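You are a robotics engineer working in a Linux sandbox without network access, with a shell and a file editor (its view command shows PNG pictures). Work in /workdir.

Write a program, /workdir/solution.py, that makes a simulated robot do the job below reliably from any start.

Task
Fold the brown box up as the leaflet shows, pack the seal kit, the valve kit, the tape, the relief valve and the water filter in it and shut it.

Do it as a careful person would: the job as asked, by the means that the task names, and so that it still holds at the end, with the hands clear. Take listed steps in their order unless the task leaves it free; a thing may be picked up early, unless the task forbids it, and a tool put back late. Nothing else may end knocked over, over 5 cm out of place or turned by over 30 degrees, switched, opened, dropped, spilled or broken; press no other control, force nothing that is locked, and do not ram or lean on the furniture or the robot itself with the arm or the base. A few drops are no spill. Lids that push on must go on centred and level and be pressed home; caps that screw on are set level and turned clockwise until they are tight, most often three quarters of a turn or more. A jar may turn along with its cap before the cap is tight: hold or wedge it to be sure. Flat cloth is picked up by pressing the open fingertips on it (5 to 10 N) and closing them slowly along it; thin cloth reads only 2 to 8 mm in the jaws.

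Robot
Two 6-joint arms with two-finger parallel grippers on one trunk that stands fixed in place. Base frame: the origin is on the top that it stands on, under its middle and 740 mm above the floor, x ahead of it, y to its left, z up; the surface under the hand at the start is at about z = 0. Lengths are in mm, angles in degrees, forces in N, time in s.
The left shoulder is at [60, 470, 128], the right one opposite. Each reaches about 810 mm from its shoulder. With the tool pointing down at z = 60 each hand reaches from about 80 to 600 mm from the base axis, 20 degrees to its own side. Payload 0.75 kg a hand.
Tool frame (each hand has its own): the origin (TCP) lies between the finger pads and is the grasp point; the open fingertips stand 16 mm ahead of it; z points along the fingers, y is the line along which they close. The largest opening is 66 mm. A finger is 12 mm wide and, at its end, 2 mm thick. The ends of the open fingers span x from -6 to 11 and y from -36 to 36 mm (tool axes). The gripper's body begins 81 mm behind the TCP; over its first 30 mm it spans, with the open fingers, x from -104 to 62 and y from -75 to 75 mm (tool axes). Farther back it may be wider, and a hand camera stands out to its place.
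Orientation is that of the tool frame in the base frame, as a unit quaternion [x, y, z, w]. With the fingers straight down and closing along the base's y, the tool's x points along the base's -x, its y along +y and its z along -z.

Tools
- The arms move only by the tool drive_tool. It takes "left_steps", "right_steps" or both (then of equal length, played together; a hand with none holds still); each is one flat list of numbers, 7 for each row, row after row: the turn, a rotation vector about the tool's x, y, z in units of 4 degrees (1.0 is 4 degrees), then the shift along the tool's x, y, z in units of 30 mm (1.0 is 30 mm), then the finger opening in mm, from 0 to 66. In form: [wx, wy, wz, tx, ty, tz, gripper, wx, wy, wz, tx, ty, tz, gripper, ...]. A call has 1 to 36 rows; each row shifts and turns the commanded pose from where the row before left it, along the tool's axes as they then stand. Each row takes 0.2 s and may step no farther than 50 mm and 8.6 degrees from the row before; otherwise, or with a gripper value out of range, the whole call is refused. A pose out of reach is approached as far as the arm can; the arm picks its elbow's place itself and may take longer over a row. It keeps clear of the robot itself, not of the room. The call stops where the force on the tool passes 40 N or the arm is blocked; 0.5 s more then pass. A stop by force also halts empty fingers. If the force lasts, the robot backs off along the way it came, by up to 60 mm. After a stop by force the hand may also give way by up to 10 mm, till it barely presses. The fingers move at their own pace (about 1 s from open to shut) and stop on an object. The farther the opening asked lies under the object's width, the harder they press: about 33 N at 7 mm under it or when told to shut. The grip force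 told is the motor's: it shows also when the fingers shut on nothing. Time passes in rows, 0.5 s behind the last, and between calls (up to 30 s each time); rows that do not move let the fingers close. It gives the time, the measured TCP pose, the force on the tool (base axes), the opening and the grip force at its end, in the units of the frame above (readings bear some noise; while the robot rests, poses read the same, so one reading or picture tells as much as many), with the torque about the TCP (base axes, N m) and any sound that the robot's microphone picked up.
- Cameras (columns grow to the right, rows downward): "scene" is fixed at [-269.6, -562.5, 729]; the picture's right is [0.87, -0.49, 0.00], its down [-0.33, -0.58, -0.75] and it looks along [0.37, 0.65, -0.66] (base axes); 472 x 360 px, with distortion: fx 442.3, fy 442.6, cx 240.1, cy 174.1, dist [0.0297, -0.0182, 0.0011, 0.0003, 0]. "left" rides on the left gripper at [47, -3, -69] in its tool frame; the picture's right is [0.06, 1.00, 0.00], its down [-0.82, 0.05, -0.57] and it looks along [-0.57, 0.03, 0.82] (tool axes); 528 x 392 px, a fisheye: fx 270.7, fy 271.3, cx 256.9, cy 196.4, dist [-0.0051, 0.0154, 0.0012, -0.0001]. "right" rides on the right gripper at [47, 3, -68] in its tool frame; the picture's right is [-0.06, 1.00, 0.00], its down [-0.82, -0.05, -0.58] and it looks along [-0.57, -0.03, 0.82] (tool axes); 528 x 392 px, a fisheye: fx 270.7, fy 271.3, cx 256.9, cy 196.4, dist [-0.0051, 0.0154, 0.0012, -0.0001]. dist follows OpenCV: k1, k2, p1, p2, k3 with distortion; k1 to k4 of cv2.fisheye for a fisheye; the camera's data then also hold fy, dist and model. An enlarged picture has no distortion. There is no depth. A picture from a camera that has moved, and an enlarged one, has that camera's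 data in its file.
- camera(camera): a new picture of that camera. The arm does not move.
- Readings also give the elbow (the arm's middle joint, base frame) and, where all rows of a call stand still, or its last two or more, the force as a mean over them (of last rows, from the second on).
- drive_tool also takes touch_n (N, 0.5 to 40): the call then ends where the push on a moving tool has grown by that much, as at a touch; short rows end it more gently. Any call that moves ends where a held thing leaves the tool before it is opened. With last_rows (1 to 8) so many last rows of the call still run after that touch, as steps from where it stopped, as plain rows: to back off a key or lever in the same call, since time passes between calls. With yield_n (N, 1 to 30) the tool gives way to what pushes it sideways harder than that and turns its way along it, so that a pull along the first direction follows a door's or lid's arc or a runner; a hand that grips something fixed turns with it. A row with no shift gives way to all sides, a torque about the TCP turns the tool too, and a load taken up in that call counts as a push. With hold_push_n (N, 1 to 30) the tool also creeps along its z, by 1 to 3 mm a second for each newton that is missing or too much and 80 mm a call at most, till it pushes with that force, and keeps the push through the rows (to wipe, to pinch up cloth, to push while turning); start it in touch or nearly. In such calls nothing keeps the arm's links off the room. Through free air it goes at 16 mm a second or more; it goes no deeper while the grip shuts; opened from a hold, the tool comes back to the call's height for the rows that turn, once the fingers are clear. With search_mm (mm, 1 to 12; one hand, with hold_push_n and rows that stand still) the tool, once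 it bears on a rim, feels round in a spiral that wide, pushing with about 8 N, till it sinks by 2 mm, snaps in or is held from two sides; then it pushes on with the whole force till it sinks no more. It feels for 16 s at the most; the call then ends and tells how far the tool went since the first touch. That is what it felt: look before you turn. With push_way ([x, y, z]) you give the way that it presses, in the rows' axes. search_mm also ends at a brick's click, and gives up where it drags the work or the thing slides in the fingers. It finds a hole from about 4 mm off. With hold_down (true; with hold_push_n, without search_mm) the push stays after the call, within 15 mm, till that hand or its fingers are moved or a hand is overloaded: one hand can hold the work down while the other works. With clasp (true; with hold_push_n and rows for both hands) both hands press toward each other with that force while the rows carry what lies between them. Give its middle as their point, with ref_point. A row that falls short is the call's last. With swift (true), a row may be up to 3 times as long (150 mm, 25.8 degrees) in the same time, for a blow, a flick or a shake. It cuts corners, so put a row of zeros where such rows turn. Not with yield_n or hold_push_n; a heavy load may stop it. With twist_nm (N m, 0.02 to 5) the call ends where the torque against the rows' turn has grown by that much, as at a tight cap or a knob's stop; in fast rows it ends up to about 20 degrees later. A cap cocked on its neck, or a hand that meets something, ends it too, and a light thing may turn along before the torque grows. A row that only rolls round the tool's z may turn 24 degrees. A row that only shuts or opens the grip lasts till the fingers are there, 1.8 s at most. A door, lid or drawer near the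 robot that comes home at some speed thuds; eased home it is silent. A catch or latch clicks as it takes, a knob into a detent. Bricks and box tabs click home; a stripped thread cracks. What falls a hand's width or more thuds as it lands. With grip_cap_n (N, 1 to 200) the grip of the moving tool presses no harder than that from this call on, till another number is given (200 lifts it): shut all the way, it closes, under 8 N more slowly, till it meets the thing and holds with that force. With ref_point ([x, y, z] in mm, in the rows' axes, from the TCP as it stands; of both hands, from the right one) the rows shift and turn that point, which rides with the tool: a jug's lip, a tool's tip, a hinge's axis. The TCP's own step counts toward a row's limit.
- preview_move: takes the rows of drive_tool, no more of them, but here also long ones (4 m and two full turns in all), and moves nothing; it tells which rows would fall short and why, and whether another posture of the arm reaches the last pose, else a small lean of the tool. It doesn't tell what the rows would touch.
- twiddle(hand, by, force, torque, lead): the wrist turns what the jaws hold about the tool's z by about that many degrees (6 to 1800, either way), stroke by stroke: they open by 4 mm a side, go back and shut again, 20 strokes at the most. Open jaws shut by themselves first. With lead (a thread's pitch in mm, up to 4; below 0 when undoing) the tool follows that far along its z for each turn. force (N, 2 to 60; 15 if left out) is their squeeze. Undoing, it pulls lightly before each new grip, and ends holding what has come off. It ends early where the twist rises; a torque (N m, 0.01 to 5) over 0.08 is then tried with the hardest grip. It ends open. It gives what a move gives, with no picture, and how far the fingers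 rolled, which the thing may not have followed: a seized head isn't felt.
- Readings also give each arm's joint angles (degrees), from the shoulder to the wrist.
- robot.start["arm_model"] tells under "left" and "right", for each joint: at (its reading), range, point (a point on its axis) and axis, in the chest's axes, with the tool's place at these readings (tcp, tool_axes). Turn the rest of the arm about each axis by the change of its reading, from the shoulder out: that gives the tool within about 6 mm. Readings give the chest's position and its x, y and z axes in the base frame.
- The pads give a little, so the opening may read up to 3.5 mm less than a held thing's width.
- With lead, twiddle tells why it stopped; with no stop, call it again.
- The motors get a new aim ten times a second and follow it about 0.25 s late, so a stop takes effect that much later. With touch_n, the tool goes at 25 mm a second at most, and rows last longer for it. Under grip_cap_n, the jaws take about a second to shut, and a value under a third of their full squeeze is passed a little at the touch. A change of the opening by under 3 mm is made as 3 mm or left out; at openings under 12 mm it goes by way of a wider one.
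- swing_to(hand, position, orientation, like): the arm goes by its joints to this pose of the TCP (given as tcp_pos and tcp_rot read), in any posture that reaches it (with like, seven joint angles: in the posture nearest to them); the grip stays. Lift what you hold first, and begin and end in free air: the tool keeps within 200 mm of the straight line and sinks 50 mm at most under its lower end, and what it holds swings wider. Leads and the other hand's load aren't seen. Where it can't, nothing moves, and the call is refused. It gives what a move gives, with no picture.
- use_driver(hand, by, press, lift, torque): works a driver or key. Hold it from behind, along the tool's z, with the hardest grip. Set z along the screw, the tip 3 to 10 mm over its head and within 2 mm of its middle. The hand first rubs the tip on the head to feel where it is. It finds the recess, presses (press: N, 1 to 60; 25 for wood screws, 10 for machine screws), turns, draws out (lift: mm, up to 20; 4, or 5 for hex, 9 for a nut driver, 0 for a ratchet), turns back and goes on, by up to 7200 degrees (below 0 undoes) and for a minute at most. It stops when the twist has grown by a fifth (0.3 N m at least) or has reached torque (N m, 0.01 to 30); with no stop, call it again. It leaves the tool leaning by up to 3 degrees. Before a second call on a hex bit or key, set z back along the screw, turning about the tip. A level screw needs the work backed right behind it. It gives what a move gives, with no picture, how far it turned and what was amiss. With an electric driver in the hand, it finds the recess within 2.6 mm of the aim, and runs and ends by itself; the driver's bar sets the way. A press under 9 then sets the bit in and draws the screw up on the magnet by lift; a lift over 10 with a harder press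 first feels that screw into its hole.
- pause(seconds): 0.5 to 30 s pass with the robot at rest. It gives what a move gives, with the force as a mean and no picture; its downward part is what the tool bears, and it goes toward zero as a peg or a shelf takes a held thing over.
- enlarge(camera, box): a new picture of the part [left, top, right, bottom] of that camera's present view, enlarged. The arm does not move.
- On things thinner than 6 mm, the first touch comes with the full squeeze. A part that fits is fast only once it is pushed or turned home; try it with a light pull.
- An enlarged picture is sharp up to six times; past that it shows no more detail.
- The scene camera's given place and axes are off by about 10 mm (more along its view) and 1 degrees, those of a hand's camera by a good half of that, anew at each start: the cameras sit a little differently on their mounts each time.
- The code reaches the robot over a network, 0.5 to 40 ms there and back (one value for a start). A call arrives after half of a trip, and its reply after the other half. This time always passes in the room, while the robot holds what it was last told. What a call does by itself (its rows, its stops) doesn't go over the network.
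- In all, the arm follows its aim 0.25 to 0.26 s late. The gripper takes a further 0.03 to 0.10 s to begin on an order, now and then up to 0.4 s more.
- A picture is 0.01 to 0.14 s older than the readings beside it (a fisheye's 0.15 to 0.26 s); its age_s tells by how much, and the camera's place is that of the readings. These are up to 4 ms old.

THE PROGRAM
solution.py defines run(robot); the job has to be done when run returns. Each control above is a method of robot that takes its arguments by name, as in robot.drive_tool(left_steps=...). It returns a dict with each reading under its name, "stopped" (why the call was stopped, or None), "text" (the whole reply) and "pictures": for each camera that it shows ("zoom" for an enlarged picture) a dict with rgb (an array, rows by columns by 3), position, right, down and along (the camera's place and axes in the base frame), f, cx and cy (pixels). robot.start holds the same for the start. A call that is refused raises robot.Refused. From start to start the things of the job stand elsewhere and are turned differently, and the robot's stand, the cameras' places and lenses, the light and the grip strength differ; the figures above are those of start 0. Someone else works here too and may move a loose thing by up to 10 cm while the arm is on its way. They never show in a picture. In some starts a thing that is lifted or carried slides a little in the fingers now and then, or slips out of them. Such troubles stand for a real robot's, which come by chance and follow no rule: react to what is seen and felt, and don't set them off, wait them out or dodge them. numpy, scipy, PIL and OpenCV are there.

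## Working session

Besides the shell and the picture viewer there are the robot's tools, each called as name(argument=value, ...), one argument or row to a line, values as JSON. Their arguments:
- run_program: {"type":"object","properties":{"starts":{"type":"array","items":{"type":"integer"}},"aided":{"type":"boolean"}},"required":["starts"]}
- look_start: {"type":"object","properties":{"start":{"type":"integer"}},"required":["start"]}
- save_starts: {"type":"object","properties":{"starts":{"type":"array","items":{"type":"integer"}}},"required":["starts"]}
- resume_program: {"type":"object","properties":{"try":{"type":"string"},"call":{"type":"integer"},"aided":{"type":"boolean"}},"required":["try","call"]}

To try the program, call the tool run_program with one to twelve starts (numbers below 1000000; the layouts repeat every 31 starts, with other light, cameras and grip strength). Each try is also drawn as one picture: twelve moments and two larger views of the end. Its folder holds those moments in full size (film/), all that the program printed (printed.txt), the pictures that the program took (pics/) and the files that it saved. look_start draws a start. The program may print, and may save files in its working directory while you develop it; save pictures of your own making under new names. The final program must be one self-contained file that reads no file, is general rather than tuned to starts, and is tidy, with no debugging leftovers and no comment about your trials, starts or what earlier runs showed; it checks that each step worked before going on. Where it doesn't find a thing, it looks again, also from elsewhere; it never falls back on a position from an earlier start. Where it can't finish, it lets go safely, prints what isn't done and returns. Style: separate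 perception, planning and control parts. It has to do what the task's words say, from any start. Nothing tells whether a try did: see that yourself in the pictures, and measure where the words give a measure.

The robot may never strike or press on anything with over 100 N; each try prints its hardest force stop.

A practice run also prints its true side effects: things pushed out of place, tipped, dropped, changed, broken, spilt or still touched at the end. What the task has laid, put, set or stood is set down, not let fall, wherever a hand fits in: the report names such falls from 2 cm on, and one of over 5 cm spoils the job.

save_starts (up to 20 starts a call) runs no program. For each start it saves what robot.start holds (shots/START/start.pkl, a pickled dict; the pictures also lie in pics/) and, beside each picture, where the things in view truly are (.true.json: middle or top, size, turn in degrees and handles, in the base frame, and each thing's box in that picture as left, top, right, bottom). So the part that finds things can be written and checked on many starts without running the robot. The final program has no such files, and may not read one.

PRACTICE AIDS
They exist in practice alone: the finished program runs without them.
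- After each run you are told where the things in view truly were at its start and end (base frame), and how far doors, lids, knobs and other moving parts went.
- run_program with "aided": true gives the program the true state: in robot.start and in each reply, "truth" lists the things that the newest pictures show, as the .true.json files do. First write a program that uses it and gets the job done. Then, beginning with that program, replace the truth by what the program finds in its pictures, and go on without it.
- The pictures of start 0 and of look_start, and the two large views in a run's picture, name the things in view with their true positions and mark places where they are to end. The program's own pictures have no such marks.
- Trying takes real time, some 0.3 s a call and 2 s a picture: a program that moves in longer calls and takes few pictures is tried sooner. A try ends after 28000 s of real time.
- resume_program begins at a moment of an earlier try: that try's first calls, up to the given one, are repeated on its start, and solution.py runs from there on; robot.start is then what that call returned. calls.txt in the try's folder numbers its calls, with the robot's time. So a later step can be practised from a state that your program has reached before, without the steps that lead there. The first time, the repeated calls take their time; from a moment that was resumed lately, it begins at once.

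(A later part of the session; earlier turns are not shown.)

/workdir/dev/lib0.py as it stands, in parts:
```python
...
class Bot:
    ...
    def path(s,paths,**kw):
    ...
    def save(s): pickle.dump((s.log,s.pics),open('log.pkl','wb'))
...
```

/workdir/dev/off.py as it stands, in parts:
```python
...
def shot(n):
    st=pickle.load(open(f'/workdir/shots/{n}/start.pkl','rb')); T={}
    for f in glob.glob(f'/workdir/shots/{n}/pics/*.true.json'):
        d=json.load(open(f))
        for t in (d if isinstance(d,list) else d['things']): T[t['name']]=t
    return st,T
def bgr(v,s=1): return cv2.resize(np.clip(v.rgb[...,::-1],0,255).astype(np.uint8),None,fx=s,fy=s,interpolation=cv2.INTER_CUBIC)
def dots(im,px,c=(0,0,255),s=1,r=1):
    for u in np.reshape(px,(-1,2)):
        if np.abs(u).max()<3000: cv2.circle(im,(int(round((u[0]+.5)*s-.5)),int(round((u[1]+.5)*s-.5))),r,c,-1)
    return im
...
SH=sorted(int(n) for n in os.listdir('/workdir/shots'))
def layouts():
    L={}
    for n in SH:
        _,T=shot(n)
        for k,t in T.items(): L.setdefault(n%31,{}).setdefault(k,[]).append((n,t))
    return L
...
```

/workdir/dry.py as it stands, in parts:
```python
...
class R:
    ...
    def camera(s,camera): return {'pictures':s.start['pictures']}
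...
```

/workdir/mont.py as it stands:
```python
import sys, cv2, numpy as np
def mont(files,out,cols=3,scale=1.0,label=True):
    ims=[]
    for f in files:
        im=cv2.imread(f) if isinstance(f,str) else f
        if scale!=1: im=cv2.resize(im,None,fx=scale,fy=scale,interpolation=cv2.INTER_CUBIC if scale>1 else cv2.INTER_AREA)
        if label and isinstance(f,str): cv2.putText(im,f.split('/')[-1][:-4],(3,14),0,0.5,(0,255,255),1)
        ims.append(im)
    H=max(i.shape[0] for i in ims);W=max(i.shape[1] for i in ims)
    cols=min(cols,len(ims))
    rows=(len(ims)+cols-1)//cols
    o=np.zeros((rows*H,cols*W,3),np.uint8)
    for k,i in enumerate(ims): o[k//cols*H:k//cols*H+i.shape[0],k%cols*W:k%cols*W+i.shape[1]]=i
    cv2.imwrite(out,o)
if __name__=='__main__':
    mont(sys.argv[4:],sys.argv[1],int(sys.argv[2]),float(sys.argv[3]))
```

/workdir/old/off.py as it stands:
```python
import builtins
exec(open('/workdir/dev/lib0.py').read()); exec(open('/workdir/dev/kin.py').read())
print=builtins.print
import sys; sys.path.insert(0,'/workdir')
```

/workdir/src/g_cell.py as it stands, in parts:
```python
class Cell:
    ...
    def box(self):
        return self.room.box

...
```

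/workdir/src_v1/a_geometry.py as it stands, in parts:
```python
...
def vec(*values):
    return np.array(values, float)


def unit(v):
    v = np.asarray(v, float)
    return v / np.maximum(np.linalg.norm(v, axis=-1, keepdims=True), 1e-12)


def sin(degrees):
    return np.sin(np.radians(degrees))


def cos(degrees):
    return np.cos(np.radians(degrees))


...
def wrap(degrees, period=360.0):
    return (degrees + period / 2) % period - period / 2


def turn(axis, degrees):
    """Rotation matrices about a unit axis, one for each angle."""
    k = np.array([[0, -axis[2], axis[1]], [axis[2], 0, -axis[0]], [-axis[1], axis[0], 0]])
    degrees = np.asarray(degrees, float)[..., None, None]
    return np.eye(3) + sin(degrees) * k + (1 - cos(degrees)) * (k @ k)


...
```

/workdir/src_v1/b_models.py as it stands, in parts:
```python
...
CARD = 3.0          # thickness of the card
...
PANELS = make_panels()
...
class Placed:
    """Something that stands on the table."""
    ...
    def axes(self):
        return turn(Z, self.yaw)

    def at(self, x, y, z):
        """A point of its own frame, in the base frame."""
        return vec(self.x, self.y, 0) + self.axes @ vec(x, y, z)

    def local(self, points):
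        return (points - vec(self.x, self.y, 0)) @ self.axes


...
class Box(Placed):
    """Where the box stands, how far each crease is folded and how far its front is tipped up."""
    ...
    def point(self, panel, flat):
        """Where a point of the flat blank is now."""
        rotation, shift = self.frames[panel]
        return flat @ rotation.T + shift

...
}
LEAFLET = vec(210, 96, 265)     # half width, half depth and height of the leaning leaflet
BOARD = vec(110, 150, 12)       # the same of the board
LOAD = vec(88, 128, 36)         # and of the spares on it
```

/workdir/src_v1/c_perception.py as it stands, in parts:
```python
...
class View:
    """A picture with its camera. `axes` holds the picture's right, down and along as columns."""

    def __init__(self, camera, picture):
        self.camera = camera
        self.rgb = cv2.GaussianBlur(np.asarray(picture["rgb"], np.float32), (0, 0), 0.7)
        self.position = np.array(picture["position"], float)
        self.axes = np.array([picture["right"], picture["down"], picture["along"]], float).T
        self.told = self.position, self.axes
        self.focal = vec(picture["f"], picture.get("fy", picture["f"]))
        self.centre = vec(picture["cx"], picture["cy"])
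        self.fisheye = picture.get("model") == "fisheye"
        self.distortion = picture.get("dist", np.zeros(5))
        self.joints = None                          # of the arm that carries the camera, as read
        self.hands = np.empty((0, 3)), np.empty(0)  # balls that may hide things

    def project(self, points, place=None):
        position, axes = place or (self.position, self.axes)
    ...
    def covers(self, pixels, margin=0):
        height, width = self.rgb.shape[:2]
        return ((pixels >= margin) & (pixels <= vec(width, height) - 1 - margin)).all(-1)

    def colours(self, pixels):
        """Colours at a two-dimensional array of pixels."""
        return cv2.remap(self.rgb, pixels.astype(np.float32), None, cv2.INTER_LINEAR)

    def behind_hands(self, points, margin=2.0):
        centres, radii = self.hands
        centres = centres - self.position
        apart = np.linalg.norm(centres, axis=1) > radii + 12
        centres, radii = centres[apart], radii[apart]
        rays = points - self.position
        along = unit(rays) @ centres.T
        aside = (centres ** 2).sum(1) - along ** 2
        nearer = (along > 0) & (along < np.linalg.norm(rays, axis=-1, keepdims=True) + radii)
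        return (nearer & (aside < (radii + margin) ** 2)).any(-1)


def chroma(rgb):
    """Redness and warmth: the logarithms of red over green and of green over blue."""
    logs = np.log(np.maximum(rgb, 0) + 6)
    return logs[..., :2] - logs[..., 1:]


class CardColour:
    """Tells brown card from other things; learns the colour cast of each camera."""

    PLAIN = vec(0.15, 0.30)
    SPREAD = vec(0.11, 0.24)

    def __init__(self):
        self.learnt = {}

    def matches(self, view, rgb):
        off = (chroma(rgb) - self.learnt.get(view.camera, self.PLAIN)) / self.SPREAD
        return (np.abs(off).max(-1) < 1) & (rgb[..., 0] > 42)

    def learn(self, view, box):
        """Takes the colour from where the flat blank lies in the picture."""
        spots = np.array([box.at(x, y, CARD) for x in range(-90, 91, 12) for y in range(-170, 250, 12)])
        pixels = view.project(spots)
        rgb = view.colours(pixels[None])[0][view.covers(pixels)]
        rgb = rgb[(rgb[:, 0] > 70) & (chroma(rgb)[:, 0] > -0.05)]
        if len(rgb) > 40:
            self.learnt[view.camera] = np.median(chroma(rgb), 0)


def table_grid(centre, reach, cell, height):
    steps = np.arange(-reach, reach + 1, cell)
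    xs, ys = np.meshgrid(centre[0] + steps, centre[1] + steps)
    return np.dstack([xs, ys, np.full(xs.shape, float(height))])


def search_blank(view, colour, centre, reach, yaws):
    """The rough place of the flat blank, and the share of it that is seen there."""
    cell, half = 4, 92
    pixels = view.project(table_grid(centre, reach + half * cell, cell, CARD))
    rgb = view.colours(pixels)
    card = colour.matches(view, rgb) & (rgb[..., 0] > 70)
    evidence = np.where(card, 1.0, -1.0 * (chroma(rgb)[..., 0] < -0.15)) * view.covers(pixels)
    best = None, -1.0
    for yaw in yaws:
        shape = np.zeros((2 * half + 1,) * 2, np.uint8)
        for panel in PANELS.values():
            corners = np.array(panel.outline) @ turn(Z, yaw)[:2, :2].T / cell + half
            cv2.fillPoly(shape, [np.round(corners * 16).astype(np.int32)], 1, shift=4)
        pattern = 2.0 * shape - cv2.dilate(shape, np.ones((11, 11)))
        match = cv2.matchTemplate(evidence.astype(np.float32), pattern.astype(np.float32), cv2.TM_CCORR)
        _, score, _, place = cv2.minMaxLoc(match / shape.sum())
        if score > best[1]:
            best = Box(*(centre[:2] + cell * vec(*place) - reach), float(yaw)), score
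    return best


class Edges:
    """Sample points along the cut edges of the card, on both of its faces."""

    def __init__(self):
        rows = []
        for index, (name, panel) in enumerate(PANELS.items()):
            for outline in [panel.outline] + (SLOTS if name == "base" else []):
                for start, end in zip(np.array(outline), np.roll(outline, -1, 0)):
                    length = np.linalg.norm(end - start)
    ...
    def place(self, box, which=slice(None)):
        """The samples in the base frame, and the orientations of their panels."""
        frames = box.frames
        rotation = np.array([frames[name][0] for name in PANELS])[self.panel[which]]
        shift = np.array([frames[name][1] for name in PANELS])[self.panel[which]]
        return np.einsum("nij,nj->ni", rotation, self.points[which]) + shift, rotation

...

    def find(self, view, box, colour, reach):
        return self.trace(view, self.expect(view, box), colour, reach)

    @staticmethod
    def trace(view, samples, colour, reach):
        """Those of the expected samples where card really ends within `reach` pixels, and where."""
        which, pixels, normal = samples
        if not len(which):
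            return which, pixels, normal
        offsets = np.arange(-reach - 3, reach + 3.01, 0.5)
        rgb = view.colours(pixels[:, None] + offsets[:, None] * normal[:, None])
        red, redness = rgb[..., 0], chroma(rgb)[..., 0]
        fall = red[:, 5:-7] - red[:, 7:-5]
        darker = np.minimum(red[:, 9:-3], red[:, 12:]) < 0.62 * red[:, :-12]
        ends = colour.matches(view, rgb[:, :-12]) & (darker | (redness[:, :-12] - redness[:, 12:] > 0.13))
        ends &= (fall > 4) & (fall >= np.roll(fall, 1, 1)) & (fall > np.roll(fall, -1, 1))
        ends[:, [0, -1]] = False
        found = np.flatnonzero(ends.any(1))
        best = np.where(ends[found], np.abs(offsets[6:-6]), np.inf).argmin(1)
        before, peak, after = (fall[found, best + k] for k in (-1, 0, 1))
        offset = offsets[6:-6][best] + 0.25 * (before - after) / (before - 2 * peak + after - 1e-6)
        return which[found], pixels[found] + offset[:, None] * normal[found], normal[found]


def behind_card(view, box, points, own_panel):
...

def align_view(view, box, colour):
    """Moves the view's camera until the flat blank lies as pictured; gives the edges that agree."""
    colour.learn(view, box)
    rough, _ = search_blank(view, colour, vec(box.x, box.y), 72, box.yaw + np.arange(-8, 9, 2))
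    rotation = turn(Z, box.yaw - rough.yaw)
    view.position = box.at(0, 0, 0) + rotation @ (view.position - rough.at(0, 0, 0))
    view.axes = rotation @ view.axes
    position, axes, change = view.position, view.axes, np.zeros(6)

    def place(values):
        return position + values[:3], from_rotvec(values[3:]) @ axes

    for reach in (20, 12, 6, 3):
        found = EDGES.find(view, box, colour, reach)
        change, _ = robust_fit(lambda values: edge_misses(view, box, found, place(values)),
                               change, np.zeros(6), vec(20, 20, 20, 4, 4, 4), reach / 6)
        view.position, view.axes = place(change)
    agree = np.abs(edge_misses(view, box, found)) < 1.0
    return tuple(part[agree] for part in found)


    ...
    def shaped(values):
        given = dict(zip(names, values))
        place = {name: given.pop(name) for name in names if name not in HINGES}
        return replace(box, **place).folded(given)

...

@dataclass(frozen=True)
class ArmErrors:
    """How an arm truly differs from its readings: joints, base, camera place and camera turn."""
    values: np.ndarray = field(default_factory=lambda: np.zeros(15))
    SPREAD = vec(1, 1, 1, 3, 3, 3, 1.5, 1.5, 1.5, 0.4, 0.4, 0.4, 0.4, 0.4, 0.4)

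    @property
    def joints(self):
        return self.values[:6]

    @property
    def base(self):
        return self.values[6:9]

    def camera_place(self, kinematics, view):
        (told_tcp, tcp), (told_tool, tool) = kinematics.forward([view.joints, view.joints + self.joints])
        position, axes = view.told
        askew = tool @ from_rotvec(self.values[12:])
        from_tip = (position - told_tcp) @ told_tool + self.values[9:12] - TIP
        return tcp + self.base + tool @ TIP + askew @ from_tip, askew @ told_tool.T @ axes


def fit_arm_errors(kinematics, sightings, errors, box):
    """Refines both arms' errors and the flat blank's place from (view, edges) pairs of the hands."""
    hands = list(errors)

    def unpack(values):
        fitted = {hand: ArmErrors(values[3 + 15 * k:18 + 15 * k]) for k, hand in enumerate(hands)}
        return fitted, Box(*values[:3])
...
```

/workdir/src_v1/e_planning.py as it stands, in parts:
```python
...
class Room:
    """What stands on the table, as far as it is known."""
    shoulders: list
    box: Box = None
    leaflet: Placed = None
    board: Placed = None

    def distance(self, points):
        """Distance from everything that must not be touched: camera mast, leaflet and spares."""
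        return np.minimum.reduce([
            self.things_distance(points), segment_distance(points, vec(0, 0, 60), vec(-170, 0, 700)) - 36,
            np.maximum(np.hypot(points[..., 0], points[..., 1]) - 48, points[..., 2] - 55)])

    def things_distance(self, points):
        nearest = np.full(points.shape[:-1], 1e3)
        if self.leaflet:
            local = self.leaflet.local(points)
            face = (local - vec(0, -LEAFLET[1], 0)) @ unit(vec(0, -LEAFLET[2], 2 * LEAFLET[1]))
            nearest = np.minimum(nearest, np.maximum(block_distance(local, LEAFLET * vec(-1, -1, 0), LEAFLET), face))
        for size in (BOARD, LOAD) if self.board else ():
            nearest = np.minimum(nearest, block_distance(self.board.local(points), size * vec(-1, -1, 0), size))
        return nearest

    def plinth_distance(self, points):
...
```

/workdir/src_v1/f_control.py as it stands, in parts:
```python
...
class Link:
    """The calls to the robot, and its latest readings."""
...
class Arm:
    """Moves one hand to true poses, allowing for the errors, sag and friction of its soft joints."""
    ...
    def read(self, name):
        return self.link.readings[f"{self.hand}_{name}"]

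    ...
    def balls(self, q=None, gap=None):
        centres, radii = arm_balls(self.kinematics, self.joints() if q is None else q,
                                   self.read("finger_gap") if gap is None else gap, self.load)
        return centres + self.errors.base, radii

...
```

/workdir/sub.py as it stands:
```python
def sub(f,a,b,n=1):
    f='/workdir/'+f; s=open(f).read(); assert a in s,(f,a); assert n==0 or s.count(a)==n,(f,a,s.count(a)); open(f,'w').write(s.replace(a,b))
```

```bash
cd /workdir && cat >> dev/off.py <<'EOF'
def mkview(d):
    v=object.__new__(View); v.__dict__.update(d); v.rgb=d['rgb'].astype(np.float32); return v
def data54(n):
    D=pickle.load(open(f'/workdir/runs/054_start{n}/views.pkl','rb'))
    return {k:([mkview(x) for x in v] if k=='cal' else mkview(v) if isinstance(v,dict) and 'rgb' in v else v) for k,v in D.items()}
EOF
cat > /tmp/a.py <<'EOF'
exec(open('/workdir/dev/off.py').read())
np.set_printoptions(precision=2)
def tab(v):
    c=v.rgb[::4,::4].reshape(-1,3); c=c[c[:,1]>0.35*np.percentile(c[:,1],95)]; ch=chroma(c); c=c[ch[:,1]>0]; ch=chroma(c)
    lo=np.percentile(ch[:,0],2); m=ch[:,0]<lo+0.1
    return np.median(c[m],0),m.mean()
for n in (37,41,52):
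    D=data54(n); box=Box(*D['box'][:3]); print(n,list(D))
    for v in sorted(D['cal'],key=lambda v:v.camera)+[D['rest'],D['tape'],D['scene'],D['zoom']]:
        t,sh=tab(v)
        px=v.project(np.array([box.at(x,y,3) for x in range(-90,91,12) for y in range(-170,250,12)])); c=v.colours(px[None])[0][v.covers(px)]; c=c[(c[:,0]>70)&(chroma(c)[:,0]>0)]
        print(' ',v.camera[0],'table',chroma(t),round(t[1]),round(sh,2),*(('card',np.median(chroma(c),0),round(np.median(c[:,1]))) if len(c)>20 else ()))
EOF
python3 /tmp/a.py
```

```text
37 ['cal', 'scene', 'start', 'rest', 'learnt', 'off', 'box', 'front', 'zoom', 'seal kit', 'valve kit', 'tape', 'relief valve', 'water filter', 'T']
  l table [-0.26  0.19] 118 0.18 card [0.15 0.25] 163
  l table [-0.25  0.18] 112 0.12 card [0.15 0.25] 161
  l table [-0.27  0.2 ] 115 0.2 card [0.15 0.26] 148
  l table [-0.25  0.17] 107 0.47 card [0.15 0.25] 165
  l table [-0.27  0.19] 103 0.46 card [0.15 0.25] 169
  r table [-0.26  0.19] 118 0.28 card [0.14 0.25] 164
  r table [-0.23  0.17] 110 0.4 card [0.14 0.26] 163
  r table [-0.26  0.19] 120 0.27 card [0.15 0.27] 131
  r table [-0.27  0.19] 107 0.31 card [0.14 0.25] 155
  r table [-0.26  0.19] 103 0.39 card [0.14 0.25] 169
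  r table [-0.26  0.19] 104 0.37 card [0.15 0.27] 127
  r table [-0.27  0.19] 107 0.36 card [0.14 0.26] 137
  s table [-0.31  0.16] 94 0.23 card [0.11 0.23] 125
  s table [-0.3   0.16] 101 0.59 card [0.11 0.23] 140
41 ['cal', 'scene', 'start', 'rest', 'learnt', 'off', 'box', 'front', 'zoom', 'seal kit', 'valve kit', 'tape', 'relief valve', 'water filter', 'T']
  l table [-0.25  0.23] 126 0.18 card [0.16 0.27] 175
  l table [-0.27  0.25] 130 0.21 card [0.16 0.28] 164
  l table [-0.26  0.24] 145 0.19 card [0.16 0.29] 161
  l table [-0.26  0.24] 128 0.39 card [0.16 0.27] 195
  l table [-0.24  0.22] 146 0.12 card [0.16 0.27] 197
  r table [-0.26  0.19] 113 0.24 card [0.12 0.26] 181
  r table [-0.31  0.23] 130 0.07 card [0.13 0.28] 145
  r table [-0.3   0.23] 126 0.2 card [0.13 0.27] 149
  r table [-0.28  0.23] 103 0.35 card [0.12 0.26] 166
  r table [-0.29  0.22] 133 0.2 card [0.13 0.27] 165
  r table [-0.29  0.22] 125 0.37 card [0.13 0.27] 148
  r table [-0.3   0.23] 117 0.33 card [0.12 0.26] 153
  s table [-0.23  0.3 ] 115 0.24 card [0.18 0.34] 156
  s table [-0.23  0.29] 125 0.46 card [0.18 0.33] 170
52 ['cal', 'scene', 'start', 'rest', 'learnt', 'off', 'box', 'front', 'zoom', 'seal kit', 'valve kit', 'tape', 'relief valve', 'water filter', 'T']
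  l table [-0.21  0.26] 110 0.23 card [0.19 0.33] 150
  l table [-0.23  0.28] 104 0.18 card [0.2  0.33] 139
  l table [-0.22  0.27] 97 0.12 card [0.2  0.34] 120
  l table [-0.24  0.29] 102 0.35 card [0.19 0.34] 145
  l table [-0.19  0.24] 112 0.09 card [0.19 0.33] 146
  r table [-0.25  0.25] 116 0.33 card [0.16 0.32] 146
  r table [-0.23  0.24] 112 0.27 card [0.16 0.32] 143
  r table [-0.23  0.24] 115 0.3 card [0.16 0.32] 153
  r table [-0.22  0.23] 123 0.13 card [0.16 0.32] 154
  r table [-0.24  0.25] 110 0.31 card [0.16 0.32] 151
  r table [-0.25  0.25] 109 0.27 card [0.16 0.32] 128
  r table [-0.25  0.26] 103 0.29 card [0.16 0.32] 122
  s table [-0.22  0.28] 99 0.3 card [0.19 0.35] 134
  s table [-0.21  0.28] 106 0.38 card [0.19 0.35] 148
```

```bash
cd /workdir && cat > /tmp/a.py <<'EOF'
exec(open('/workdir/dev/off.py').read())
ims=[]
for n in (37,42,43):
    D=data54(n)
    ims+=[bgr(D[k]) for k in ('rest','seal kit','relief valve')]
mont(ims,'/tmp/m.png',3,1)
EOF
python3 /tmp/a.py
```

```text
(no output)
```

View /tmp/m.png

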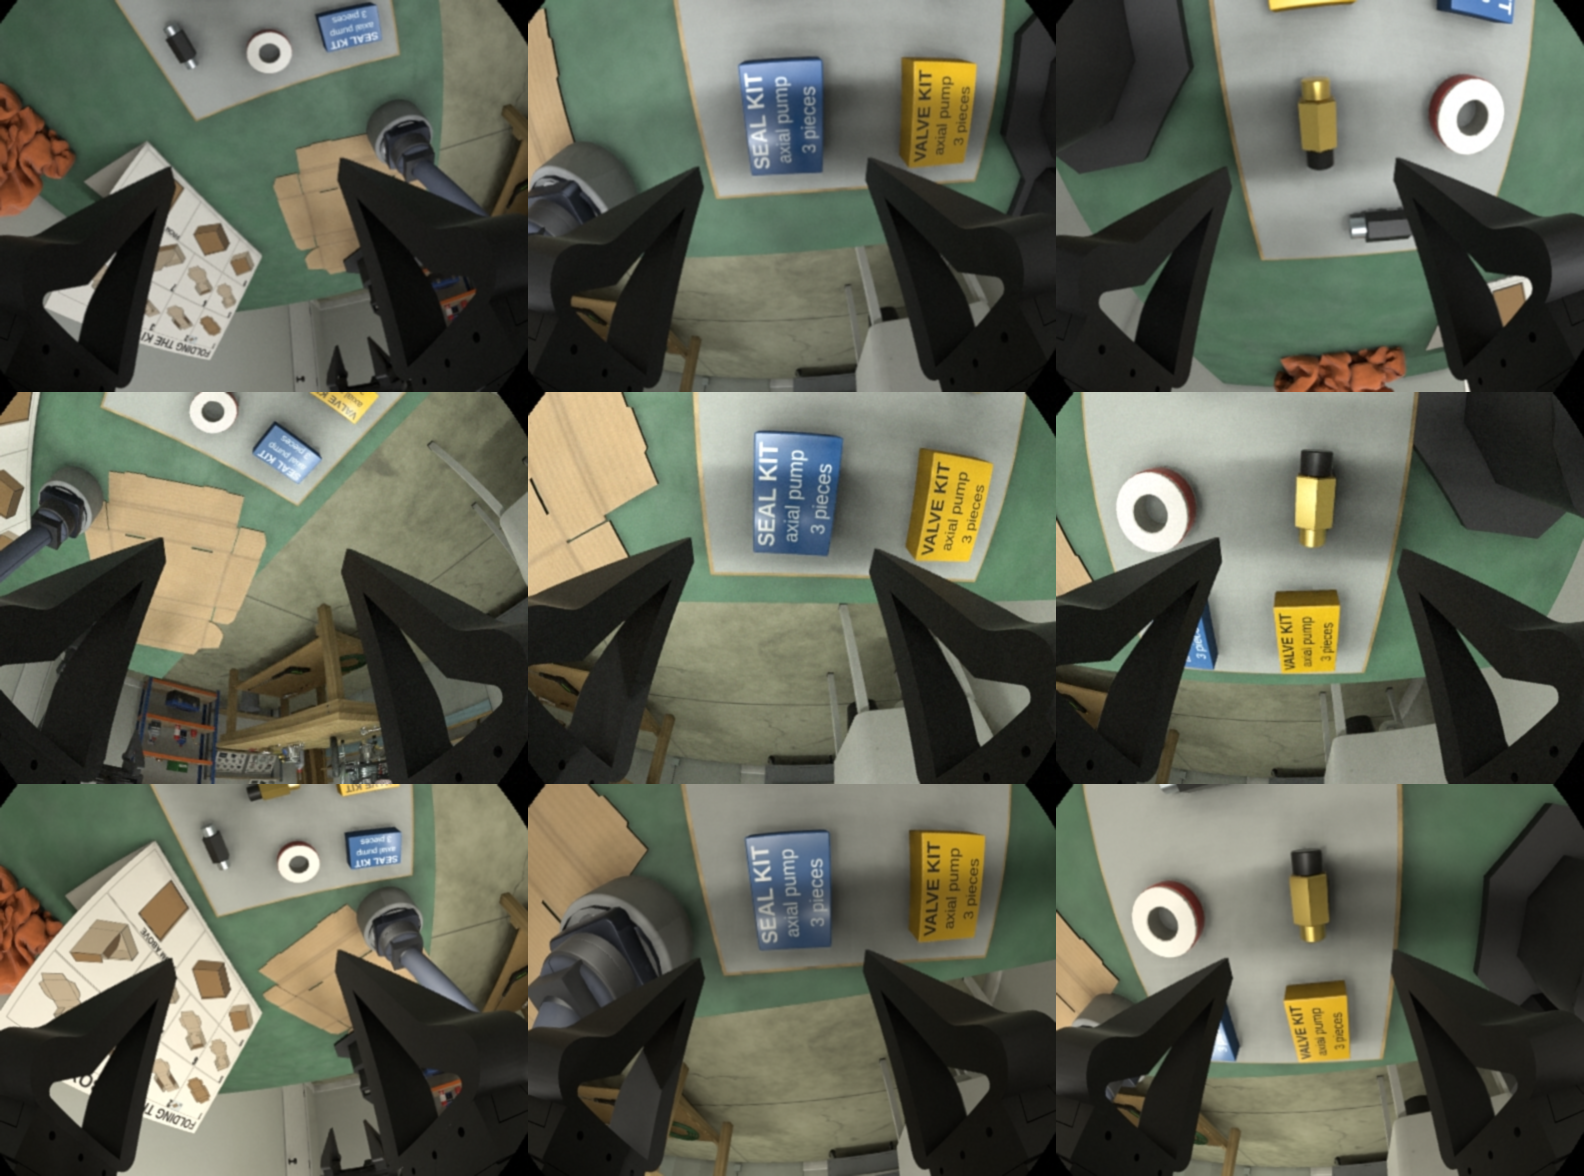

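```bash
cd /workdir && cp -r src src_v2 && cat sub.py && cat > /tmp/ed.py <<'EOF'
import re
f='/workdir/src/c_perception.py'; s=open(f).read()
a=s.index('class CardColour:'); b=s.index('def table_grid')
s=s[:a]+'''@dataclass(frozen=True)
class Colour:
    """Ranges of redness, warmth and brightness in a balanced picture."""
    redness: tuple
    warmth: tuple
    brightness: tuple = (42, np.inf)

    def matches(self, rgb):
        values = np.concatenate([chroma(rgb), rgb.max(-1, keepdims=True)], -1)
        low, high = np.array([self.redness, self.warmth, self.brightness]).T
        return ((values > low) & (values < high)).all(-1)


BROWN = Colour((0.04, 0.26), (0.06, 0.54))
GREEN = Colour((-0.6, -0.13), (0.05, 0.45), (30, np.inf))
PALE = Colour((-0.1, 0.06), (-0.06, 0.17), (70, np.inf))
TABLE = vec(80, 105, 82)


def colour_gains(views):
    """Factors that take a camera's cast and brightness out, judged by the green table top."""
    rgb = np.concatenate([view.rgb[::4, ::4].reshape(-1, 3) for view in views])
    rgb = rgb[(rgb[:, 1] > 0.35 * np.percentile(rgb[:, 1], 95)) & (chroma(rgb)[:, 1] > 0)]
    redness = chroma(rgb)[:, 0]
    return (TABLE / np.median(rgb[redness < np.percentile(redness, 2) + 0.1], 0)).astype(np.float32)


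'''+s[b:]
s=s.replace('colour.matches(view, rgb','BROWN.matches(rgb').replace('    colour.learn(view, box)\n','')
s=s.replace('(view, colour, ','(view, ').replace('box, colour, ','box, ').replace('box, colour)','box)').replace('samples, colour, ','samples, ').replace('box), colour, ','box), ')
s=s.replace('def __init__(self, camera, picture):','def __init__(self, camera, picture, gains=1.0):').replace('(0, 0), 0.7)\n','(0, 0), 0.7) * gains\n')
open(f,'w').write(s)
EOF
python3 /tmp/ed.py; grep -n "colour" src/c_perception.py | grep -v "colours(" 
```

```text
def sub(f,a,b,n=1):
    f='/workdir/'+f; s=open(f).read(); assert a in s,(f,a); assert n==0 or s.count(a)==n,(f,a,s.count(a)); open(f,'w').write(s.replace(a,b))
83:def colour_gains(views):
264:        expected, found = agreement(views, box.folded({name: angle}), colour, carried)
288:        found = [EDGES.find(view, shaped(values), colour, reach) for view in views]
```

```bash
cd /workdir && cat > /tmp/ed.py <<'EOF'
f='/workdir/src/c_perception.py'; s=open(f).read()
s=s.replace('), colour, carried)','), carried)').replace('shaped(values), colour, reach','shaped(values), reach')
a=s.index('def table_grid'); b=s.index('class Edges:')
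s=s[:a]+'''class Border:
    """Points round a plain-coloured part of a thing, in the thing's frame, and the directions out of it."""

    def __init__(self, colour, outlines, spacing, hole=False):
        points, out = [], []
        for corners in map(np.array, outlines):
            ends = np.roll(corners, -1, 0)
            normal = np.cross(corners, ends).sum(0) * (-1 if hole else 1)
            for start, end in zip(corners, ends):
                count = 1 + int(np.linalg.norm(end - start) / spacing)
                points += [start + (k + 0.5) / count * (end - start) for k in range(count)]
                out += [unit(np.cross(end - start, normal))] * count
        self.colour, self.points, self.out = colour, np.array(points), np.array(out)

    def contrast(self, view, places, margin):
        """For each row of x, y and yaw and each point: 1 where the colour ends there, -1 where it begins."""
        own = np.r_[self.points - margin * self.out, self.points + margin * self.out]
        spots = own @ turn(Z, -places[:, 2]) + (places * vec(1, 1, 0))[:, None]
        values = cv2.remap(view.evidence(self.colour), view.project(spots).astype(np.float32), None,
                           cv2.INTER_LINEAR, borderValue=np.nan)
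        return np.nan_to_num(np.tanh(4 * np.subtract(*np.hsplit(values, 2))))


def rectangle(length, width, z, middle=0.0):
    return [(middle + x * length / 2, y * width / 2, z) for x, y in ((-1, -1), (1, -1), (1, 1), (-1, 1))]


def circle(radius, z):
    return [(radius * cos(angle), radius * sin(angle), z) for angle in range(0, 360, 15)]


def box_border(box, view):
    """The box's silhouette as that view has it."""
    outlines = [box.local(box.point(name, np.c_[panel.outline, np.full(len(panel.outline), CARD / 2)]))
                for name, panel in PANELS.items()]
    border = Border(BROWN, outlines, 24)
    rays = (border.points + 7 * border.out) @ box.axes.T + box.at(0, 0, 0) - view.position
    free = ~behind_card(view, box, view.position + 3 * rays, -1)
    border.points, border.out = border.points[free], border.out[free]
    return border


BORDERS = {
    "leaflet": [Border(PALE, [[(x, y, LEAFLET[2] * (y > 0)) for x, y, _ in rectangle(*2 * LEAFLET)]], 24)],
    "board": [Border(PALE, [rectangle(2 * BOARD[0] - 5, 2 * BOARD[1] - 5, BOARD[2])], 20)],
    "seal kit": [Border(BLUE, [rectangle(70, 45, z) for z in (0, 20)], 10)],
    "valve kit": [Border(YELLOW, [rectangle(70, 45, z) for z in (0, 20)], 10)],
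    "tape": [Border(PALE, [circle(25.5, 18)], 10), Border(PALE, [circle(12.5, 18)], 10, hole=True)],
    "relief valve": [Border(YELLOW, [rectangle(43, 23, 10.5, 6)], 4), Border(BLACK, [rectangle(14, 18, 10.5, -22)], 6)],
    "water filter": [Border(BLACK, [rectangle(38, 24, 10.5)], 3)],
}


def search(sights, near, reach, swing, step):
    """Where a thing stands within `reach` and `swing` of `near`, and the share of its border that is seen.

    `sights` are pairs of a view and the thing's borders. The grid begins at `step` and is refined.
    """
    size = max(np.linalg.norm(border.points[:, :2], axis=1).max() for border in sights[0][1])

    def best_round(middle, reach, swing, step):
        twist = min(20.0, np.degrees(1.2 * step / size))
        shifts, twists = (by * np.arange(-np.ceil(most / by), np.ceil(most / by) + 1)
                          for most, by in ((reach, step), (swing, twist)))
        found = []
        for yaw in twists:
            places = middle + np.array(list(itertools.product(shifts, shifts, [yaw])))
            shares = np.mean([np.hstack([border.contrast(view, places, 0.8 * step + 0.6) for border in borders]).mean(1)
                              for view, borders in sights], 0)
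            found.append((shares.max(), *places[shares.argmax()]))
        return sorted(found, reverse=True)

    found = best_round(vec(near.x, near.y, near.yaw), reach, swing, step)[:6]
    while step > 1.1:
        found = [best_round(vec(*place), step, np.degrees(step / size), step / 2)[0] for _, *place in found]
        step /= 2
    share, *place = max(found)
    return replace(near, x=place[0], y=place[1], yaw=place[2]), share


def search_box(views, near, reach, swing):
    return search([(view, [box_border(near, view)]) for view in views], near, reach, swing, 16)


'''+s[b:]
s=s.replace('''PALE = Colour((-0.1, 0.06), (-0.06, 0.17), (70, np.inf))
''','''PALE = Colour((-0.1, 0.08), (-0.1, 0.17), (70, np.inf))
BLUE = Colour((-2.0, -0.13), (-2.0, -0.1), (30, np.inf))
YELLOW = Colour((0.0, 0.45), (0.55, 4.0))
BLACK = Colour((-0.2, 0.2), (-0.25, 0.25), (-1, 75))
''').replace('GREEN = Colour((-0.6, -0.13), (0.05, 0.45), (30, np.inf))\n','')
s=s.replace('''        self.hands = np.empty((0, 3)), np.empty(0)  # balls that may hide things
''','''        self.hands = np.empty((0, 3)), np.empty(0)  # balls that may hide things
        self.maps = {}
''')
s=s.replace('''    def behind_hands(self''','''    def evidence(self, colour):
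        """A picture of how brightly the colour shows; not a number where an arm is in the way."""
        if colour not in self.maps:
            shown = (colour.matches(self.rgb) * np.maximum(self.rgb.max(-1), 90) / 220).astype(np.float32)
            for centre, radius in zip(*self.hands):
                depth = (centre - self.position) @ self.axes[:, 2]
                if depth > radius + 12:
                    cv2.circle(shown, np.round(self.project(centre)).astype(int).tolist(),
                               int(self.focal[0] * (radius + 3) / depth), np.nan, -1)
            self.maps[colour] = shown
        return self.maps[colour]

    def behind_hands(self''')
s=s.replace("rough, _ = search_blank(view, vec(box.x, box.y), 72, box.yaw + np.arange(-8, 9, 2))","rough, _ = search_box([view], box, 72, 8)")
open(f,'w').write(s)
EOF
python3 /tmp/ed.py; sed -i "s/v.rgb=d\['rgb'\].astype(np.float32); return v/v.rgb=d['rgb'].astype(np.float32); v.maps={}; return v/" dev/off.py
cat > dev/t_start.py <<'EOF'
exec(open('/workdir/dev/off.py').read())
def note(*a): pass
L=layouts()
class R: pass
out=[]
for n in ([int(a) for a in sys.argv[2:]] or SH[int(sys.argv[1])::2]):
    st,T=shot(n); r=R(); r.start=st; link=Link(r); arms=[Arm(link,h) for h in('left','right')]
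    v=View('scene',st['pictures']['scene']); v.rgb*=colour_gains([v]); v.hands=tuple(np.concatenate(p) for p in zip(*(a.balls() for a in arms)))
    t0=time.time(); row=[n]
    for name,key,per in (('box','brown box',360),('leaflet','box leaflet',360),('board','spares board',180)):
        p,s=search_box([v],Box(120,0,0),300,180) if name=='box' else search([(v,BORDERS[name])],Placed(120,0,0),380,180,20)
        t=L[n%31].get(key,[(0,{'centre':[0,0],'yaw':0})])[0][1]
        row+=[p.x-t['centre'][0],p.y-t['centre'][1],wrap(p.yaw-t['yaw'],per),s*100]
    out.append(row+[time.time()-t0])
np.save(f'/tmp/ts{sys.argv[1]}.npy',out)
if len(sys.argv)>2: print(np.round(out))
EOF
python3 dev/t_start.py 0 49 62 100 109 118 110
```

```text
[[  49.   19.    8.   -0.   39.   26.   13.   -0.   32.   16.    4.    0.   79.    4.]
 [  62.  -17.   -7.   -0.   48.  -18.    2.   -0.   38.  -12.   -4.   -0.   49.    4.]
 [ 100.  -16.    8.   -0.   62.  -20.   -1.   -0.   42.  -21.   10.   -0.   49.    4.]
 [ 109.    1.  -22.   -0.   68. -191.  -43.   95.   40.    2.  -21.    1.   48.    4.]
 [ 118.  -64.  -14.   -1.   31. -112.   -7.   -4.   25.  -73.  -15.   -1.   63.    4.]
 [ 110.    8.  -24.    0.   35.  -24.   -1.    0.   33.   21.  -28.    1.   46.    4.]]
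```

```bash
cd /workdir && (OMP_NUM_THREADS=1 python3 dev/t_start.py 0 & OMP_NUM_THREADS=1 python3 dev/t_start.py 1; wait); cat > /tmp/b.py <<'EOF'
import numpy as np
np.set_printoptions(precision=0,suppress=True,linewidth=200)
R=np.r_[np.load('/tmp/ts0.npy'),np.load('/tmp/ts1.npy')]; fl=np.isin(R[:,0]%31,(2,11,16))
for i,nm in enumerate(('box','leaf','board')):
    A=R[~fl] if i==1 else R; e=np.hypot(A[:,1+4*i],A[:,2+4*i]); print(nm,'err',np.percentile(e,(50,90,97,100)),'yaw',np.abs(A[:,3+4*i]).max(),'share',np.percentile(A[:,4+4*i],(0,3,10,50)))
    print(A[np.argsort(-e)[:4]])
print(R[fl][:,[0,5,6,7,8]].T)
EOF
python3 /tmp/b.py
```

```text
box err [18. 32. 42. 66.] yaw 1.715801866534406 share [25. 30. 37. 54.]
[[ 118.  -64.  -14.   -1.   31. -112.   -7.   -4.   25.  -73.  -15.   -1.   63.    4.]
 [ 114.  -43.   23.   -0.   45.  -47.   22.   -0.   57.  -38.   29.    1.   46.    4.]
 [ 103.  -19.  -41.    0.   28.  -31.  -40.   -0.   33.  -22.  -37.   -1.   44.    4.]
 [ 132.   41.   17.   -1.   53. -202.  -91. -130.   34.   37.   13.   -1.   75.    5.]]
leaf err [ 32.  61. 135. 431.] yaw 130.23698874051888 share [25. 27. 32. 43.]
[[ 121.   -8.   12.    1.   53. -282. -326.  -95.   36.   -6.   11.    1.   90.    4.]
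 [ 161.   -5.  -12.    1.   55. -287.  -65. -124.   28.   -3.   -9.   -1.   49.    4.]
 [ 132.   41.   17.   -1.   53. -202.  -91. -130.   34.   37.   13.   -1.   75.    5.]
 [ 118.  -64.  -14.   -1.   31. -112.   -7.   -4.   25.  -73.  -15.   -1.   63.    4.]]
board err [18. 34. 46. 75.] yaw 2.36897963561546 share [43. 45. 46. 63.]
[[ 118.  -64.  -14.   -1.   31. -112.   -7.   -4.   25.  -73.  -15.   -1.   63.    4.]
 [  24.  -17.   30.    0.   30.  -75.   20.    1.   36.  -25.   43.    0.   43.    5.]
 [ 114.  -43.   23.   -0.   45.  -47.   22.   -0.   57.  -38.   29.    1.   46.    4.]
 [ 158.   20.  -32.    1.   50.  -12.  -25.   -0.   41.   26.  -39.    1.   48.    4.]]
[[   2.   16.  109.  135.  157.  171.  197.  219.  233.   11.  104.  126.  140.  166.  188.  202.  228.]
 [-193. -218. -191. -204. -184. -161. -208. -178. -188. -204. -194. -183. -160. -156. -195. -184. -189.]
 [ -18.  -17.  -43.  -21.   -8.  -18.    2.  -49.   -6.   20.    5.   -5.  -17.   18.   -4.  -11.   12.]
 [  89.   95.   95.   93.   90.   95.   87.   90.   95.   89.   88.   89.   95.   88.   89.   95.   88.]
 [  46.   38.   40.   26.   52.   32.   42.   48.   37.   34.   41.   45.   50.   46.   43.   42.   48.]]
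```

```bash
cd /workdir && cat > /tmp/a.py <<'EOF'
exec(open('/workdir/dev/off.py').read())
L=layouts(); ims=[]; S=[]
for n in (37,41,43,52,56):
    D=data54(n); t=L[n%31]['box leaflet'][0][1]; b=L[n%31]['brown box'][0][1]; box=Box(*D['box'][:3]); tb=Box(*b['centre'][:2],b['yaw'])
    le=Placed(*box.at(*tb.local(vec(*t['centre'])))[:2],t['yaw']+wrap(box.yaw-tb.yaw))
    vs=D['cal']+[D['scene'],D['rest']]
    for c in ('left','right','scene'):
        g=colour_gains([v for v in vs if v.camera==c])
        for v in vs:
            if v.camera==c: v.rgb*=g
    S+=[(v,le) for v in vs]
    if n in (37,41): ims+=[dots(bgr(v),v.project(BORDERS['leaflet'][0].points@le.axes.T+le.at(0,0,0))) for v in (D['scene'],D['rest'])][:(2 if n==37 else 1)]
def sc(p,m):
    w,y0,z0,y1,z1=p; B=Border(PALE,[[(-w,y0,z0),(w,y0,z0),(w,y1,z1),(-w,y1,z1)]],12)
    return -sum(B.contrast(v,vec(le.x,le.y,le.yaw)[None],m).mean() for v,le in S)
p=vec(210,-96,0,96,265); print(sc(p,3))
for m in (15,8,4,2.5):
    r=minimize(sc,p,args=(m,),method='Nelder-Mead',options=dict(initial_simplex=p+np.r_[np.zeros((1,5)),-np.eye(5)*2*m],maxfev=250)); p=r.x; print(m,p,r.fun)
R=np.r_[np.load('/tmp/ts0.npy'),np.load('/tmp/ts1.npy')]
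for n in (121,161,132):
    st,T=shot(n); v=View('scene',st['pictures']['scene']); v.rgb*=colour_gains([v]); t=L[n%31]['box leaflet'][0][1]; r=R[R[:,0]==n][0]
    le=Placed(t['centre'][0]+r[5],t['centre'][1]+r[6],t['yaw']+r[7]); ims.append(dots(bgr(v),v.project(BORDERS['leaflet'][0].points@le.axes.T+le.at(0,0,0)),r=2))
mont(ims,'/tmp/m.png',3,1)
EOF
python3 /tmp/a.py
```

```text
-5.5972934
15 [ 220.3 -100.1   -4.2   36.9  234.5] -12.309793472290039
8 [210.4 -99.8   1.   32.7 229. ] -11.0042724609375
4 [210.8 -96.8   2.7  30.6 225.2] -9.670286178588867
2.5 [210.2 -96.2   2.4  29.  225.5] -8.752099990844727
```

View /tmp/m.png

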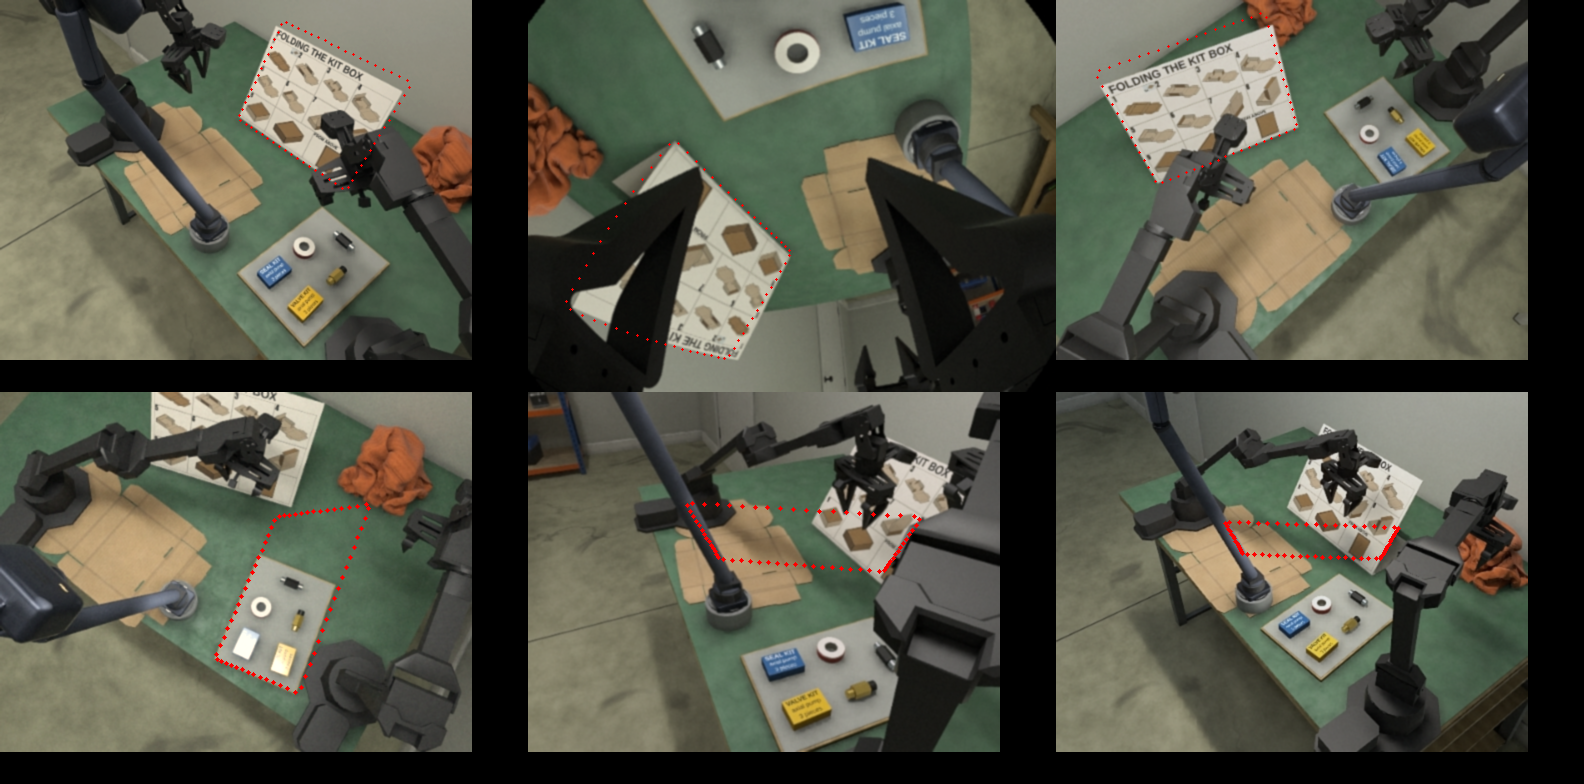

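```bash
cd /workdir && cat > /tmp/ed.py <<'EOF'
import sys; sys.path.insert(0,'/workdir')
from sub import sub
sub('src/b_models.py','''LEAFLET = vec(210, 96, 265)     # half width, half depth and height of the leaning leaflet
''','''LEAFLET = vec(210, 96, 226)     # half width, half depth and height of the leaflet on its stand
LEAFLET_TOP = 29.0              # how far behind the stand's middle its top edge leans
''')
sub('src/b_models.py','# the same of the board','# half width, half depth and height of the board')
sub('src/c_perception.py','''[[(x, y, LEAFLET[2] * (y > 0)) for x, y, _ in rectangle(*2 * LEAFLET)]], 24)],''','''[[(x, min(y, LEAFLET_TOP), LEAFLET[2] if y > 0 else 2)
                               for x, y, _ in rectangle(*2 * LEAFLET)]], 20)],''')
sub('src/e_planning.py','unit(vec(0, -LEAFLET[2], 2 * LEAFLET[1]))','unit(vec(0, -LEAFLET[2], LEAFLET[1] + LEAFLET_TOP))')
sub('src/e_planning.py','''    board: Placed = None

''','''    board: Placed = None
    doubt: float = 0.0      # how far leaflet and board may be from where they are taken to be

''')
sub('src/e_planning.py','''size * vec(-1, -1, 0), size))
        return nearest
''','''size * vec(-1, -1, 0), size))
        return nearest - self.doubt
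''')
sub('src/c_perception.py','search_box([view], box, 72, 8)','search_box([view], box, 110, 10)')
sub('dev/t_start.py',"search([(v,BORDERS[name])],Placed(120,0,0),380,180,20)","search([(v,BORDERS[name])],Placed(120,0,row0.yaw-90),380,50 if name=='leaflet' else 90,20)\n        if name=='box': row0=p")
EOF
python3 /tmp/ed.py; (OMP_NUM_THREADS=1 python3 dev/t_start.py 0 & OMP_NUM_THREADS=1 python3 dev/t_start.py 1; wait); python3 /tmp/b.py | sed -n '6,10p;16,20p'
```

```text
leaf err [ 25.  83.  95. 119.] yaw 2.6680068292084798 share [28. 31. 36. 47.]
[[107.  14. -15.  -0.  44.  81. -88.  -1.  42.  12. -18.  -0.  58.   3.]
 [ 25.  -8. -27.  -1.  43.  56. -98.  -1.  32. -11. -26.  -1.  65.   3.]
 [110.   8. -24.   0.  35.  70. -71.   1.  39.  22. -27.   1.  46.   3.]
 [158.  20. -32.   1.  50.  90. -25.   1.  44.  26. -39.   1.  48.   3.]]
[[   2.   16.  109.  135.  157.  171.  197.  219.  233.   11.  104.  126.  140.  166.  188.  202.  228.]
 [-193. -218. -190. -208. -184. -199. -206. -177. -187. -203. -192. -184. -195. -196. -194. -225. -188.]
 [ -18.  -20.  -44.  -16.   -7.  -24.    6.  -54.   -9.   15.    1.   -6.  -18.   22.   -1.  -15.   11.]
 [  89.   95.   96.   91.   90.   96.   87.   90.   96.   89.   88.   88.   95.   88.   88.   96.   88.]
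 [  50.   39.   53.   35.   46.   52.   44.   41.   55.   44.   44.   42.   45.   52.   48.   45.   52.]]
```

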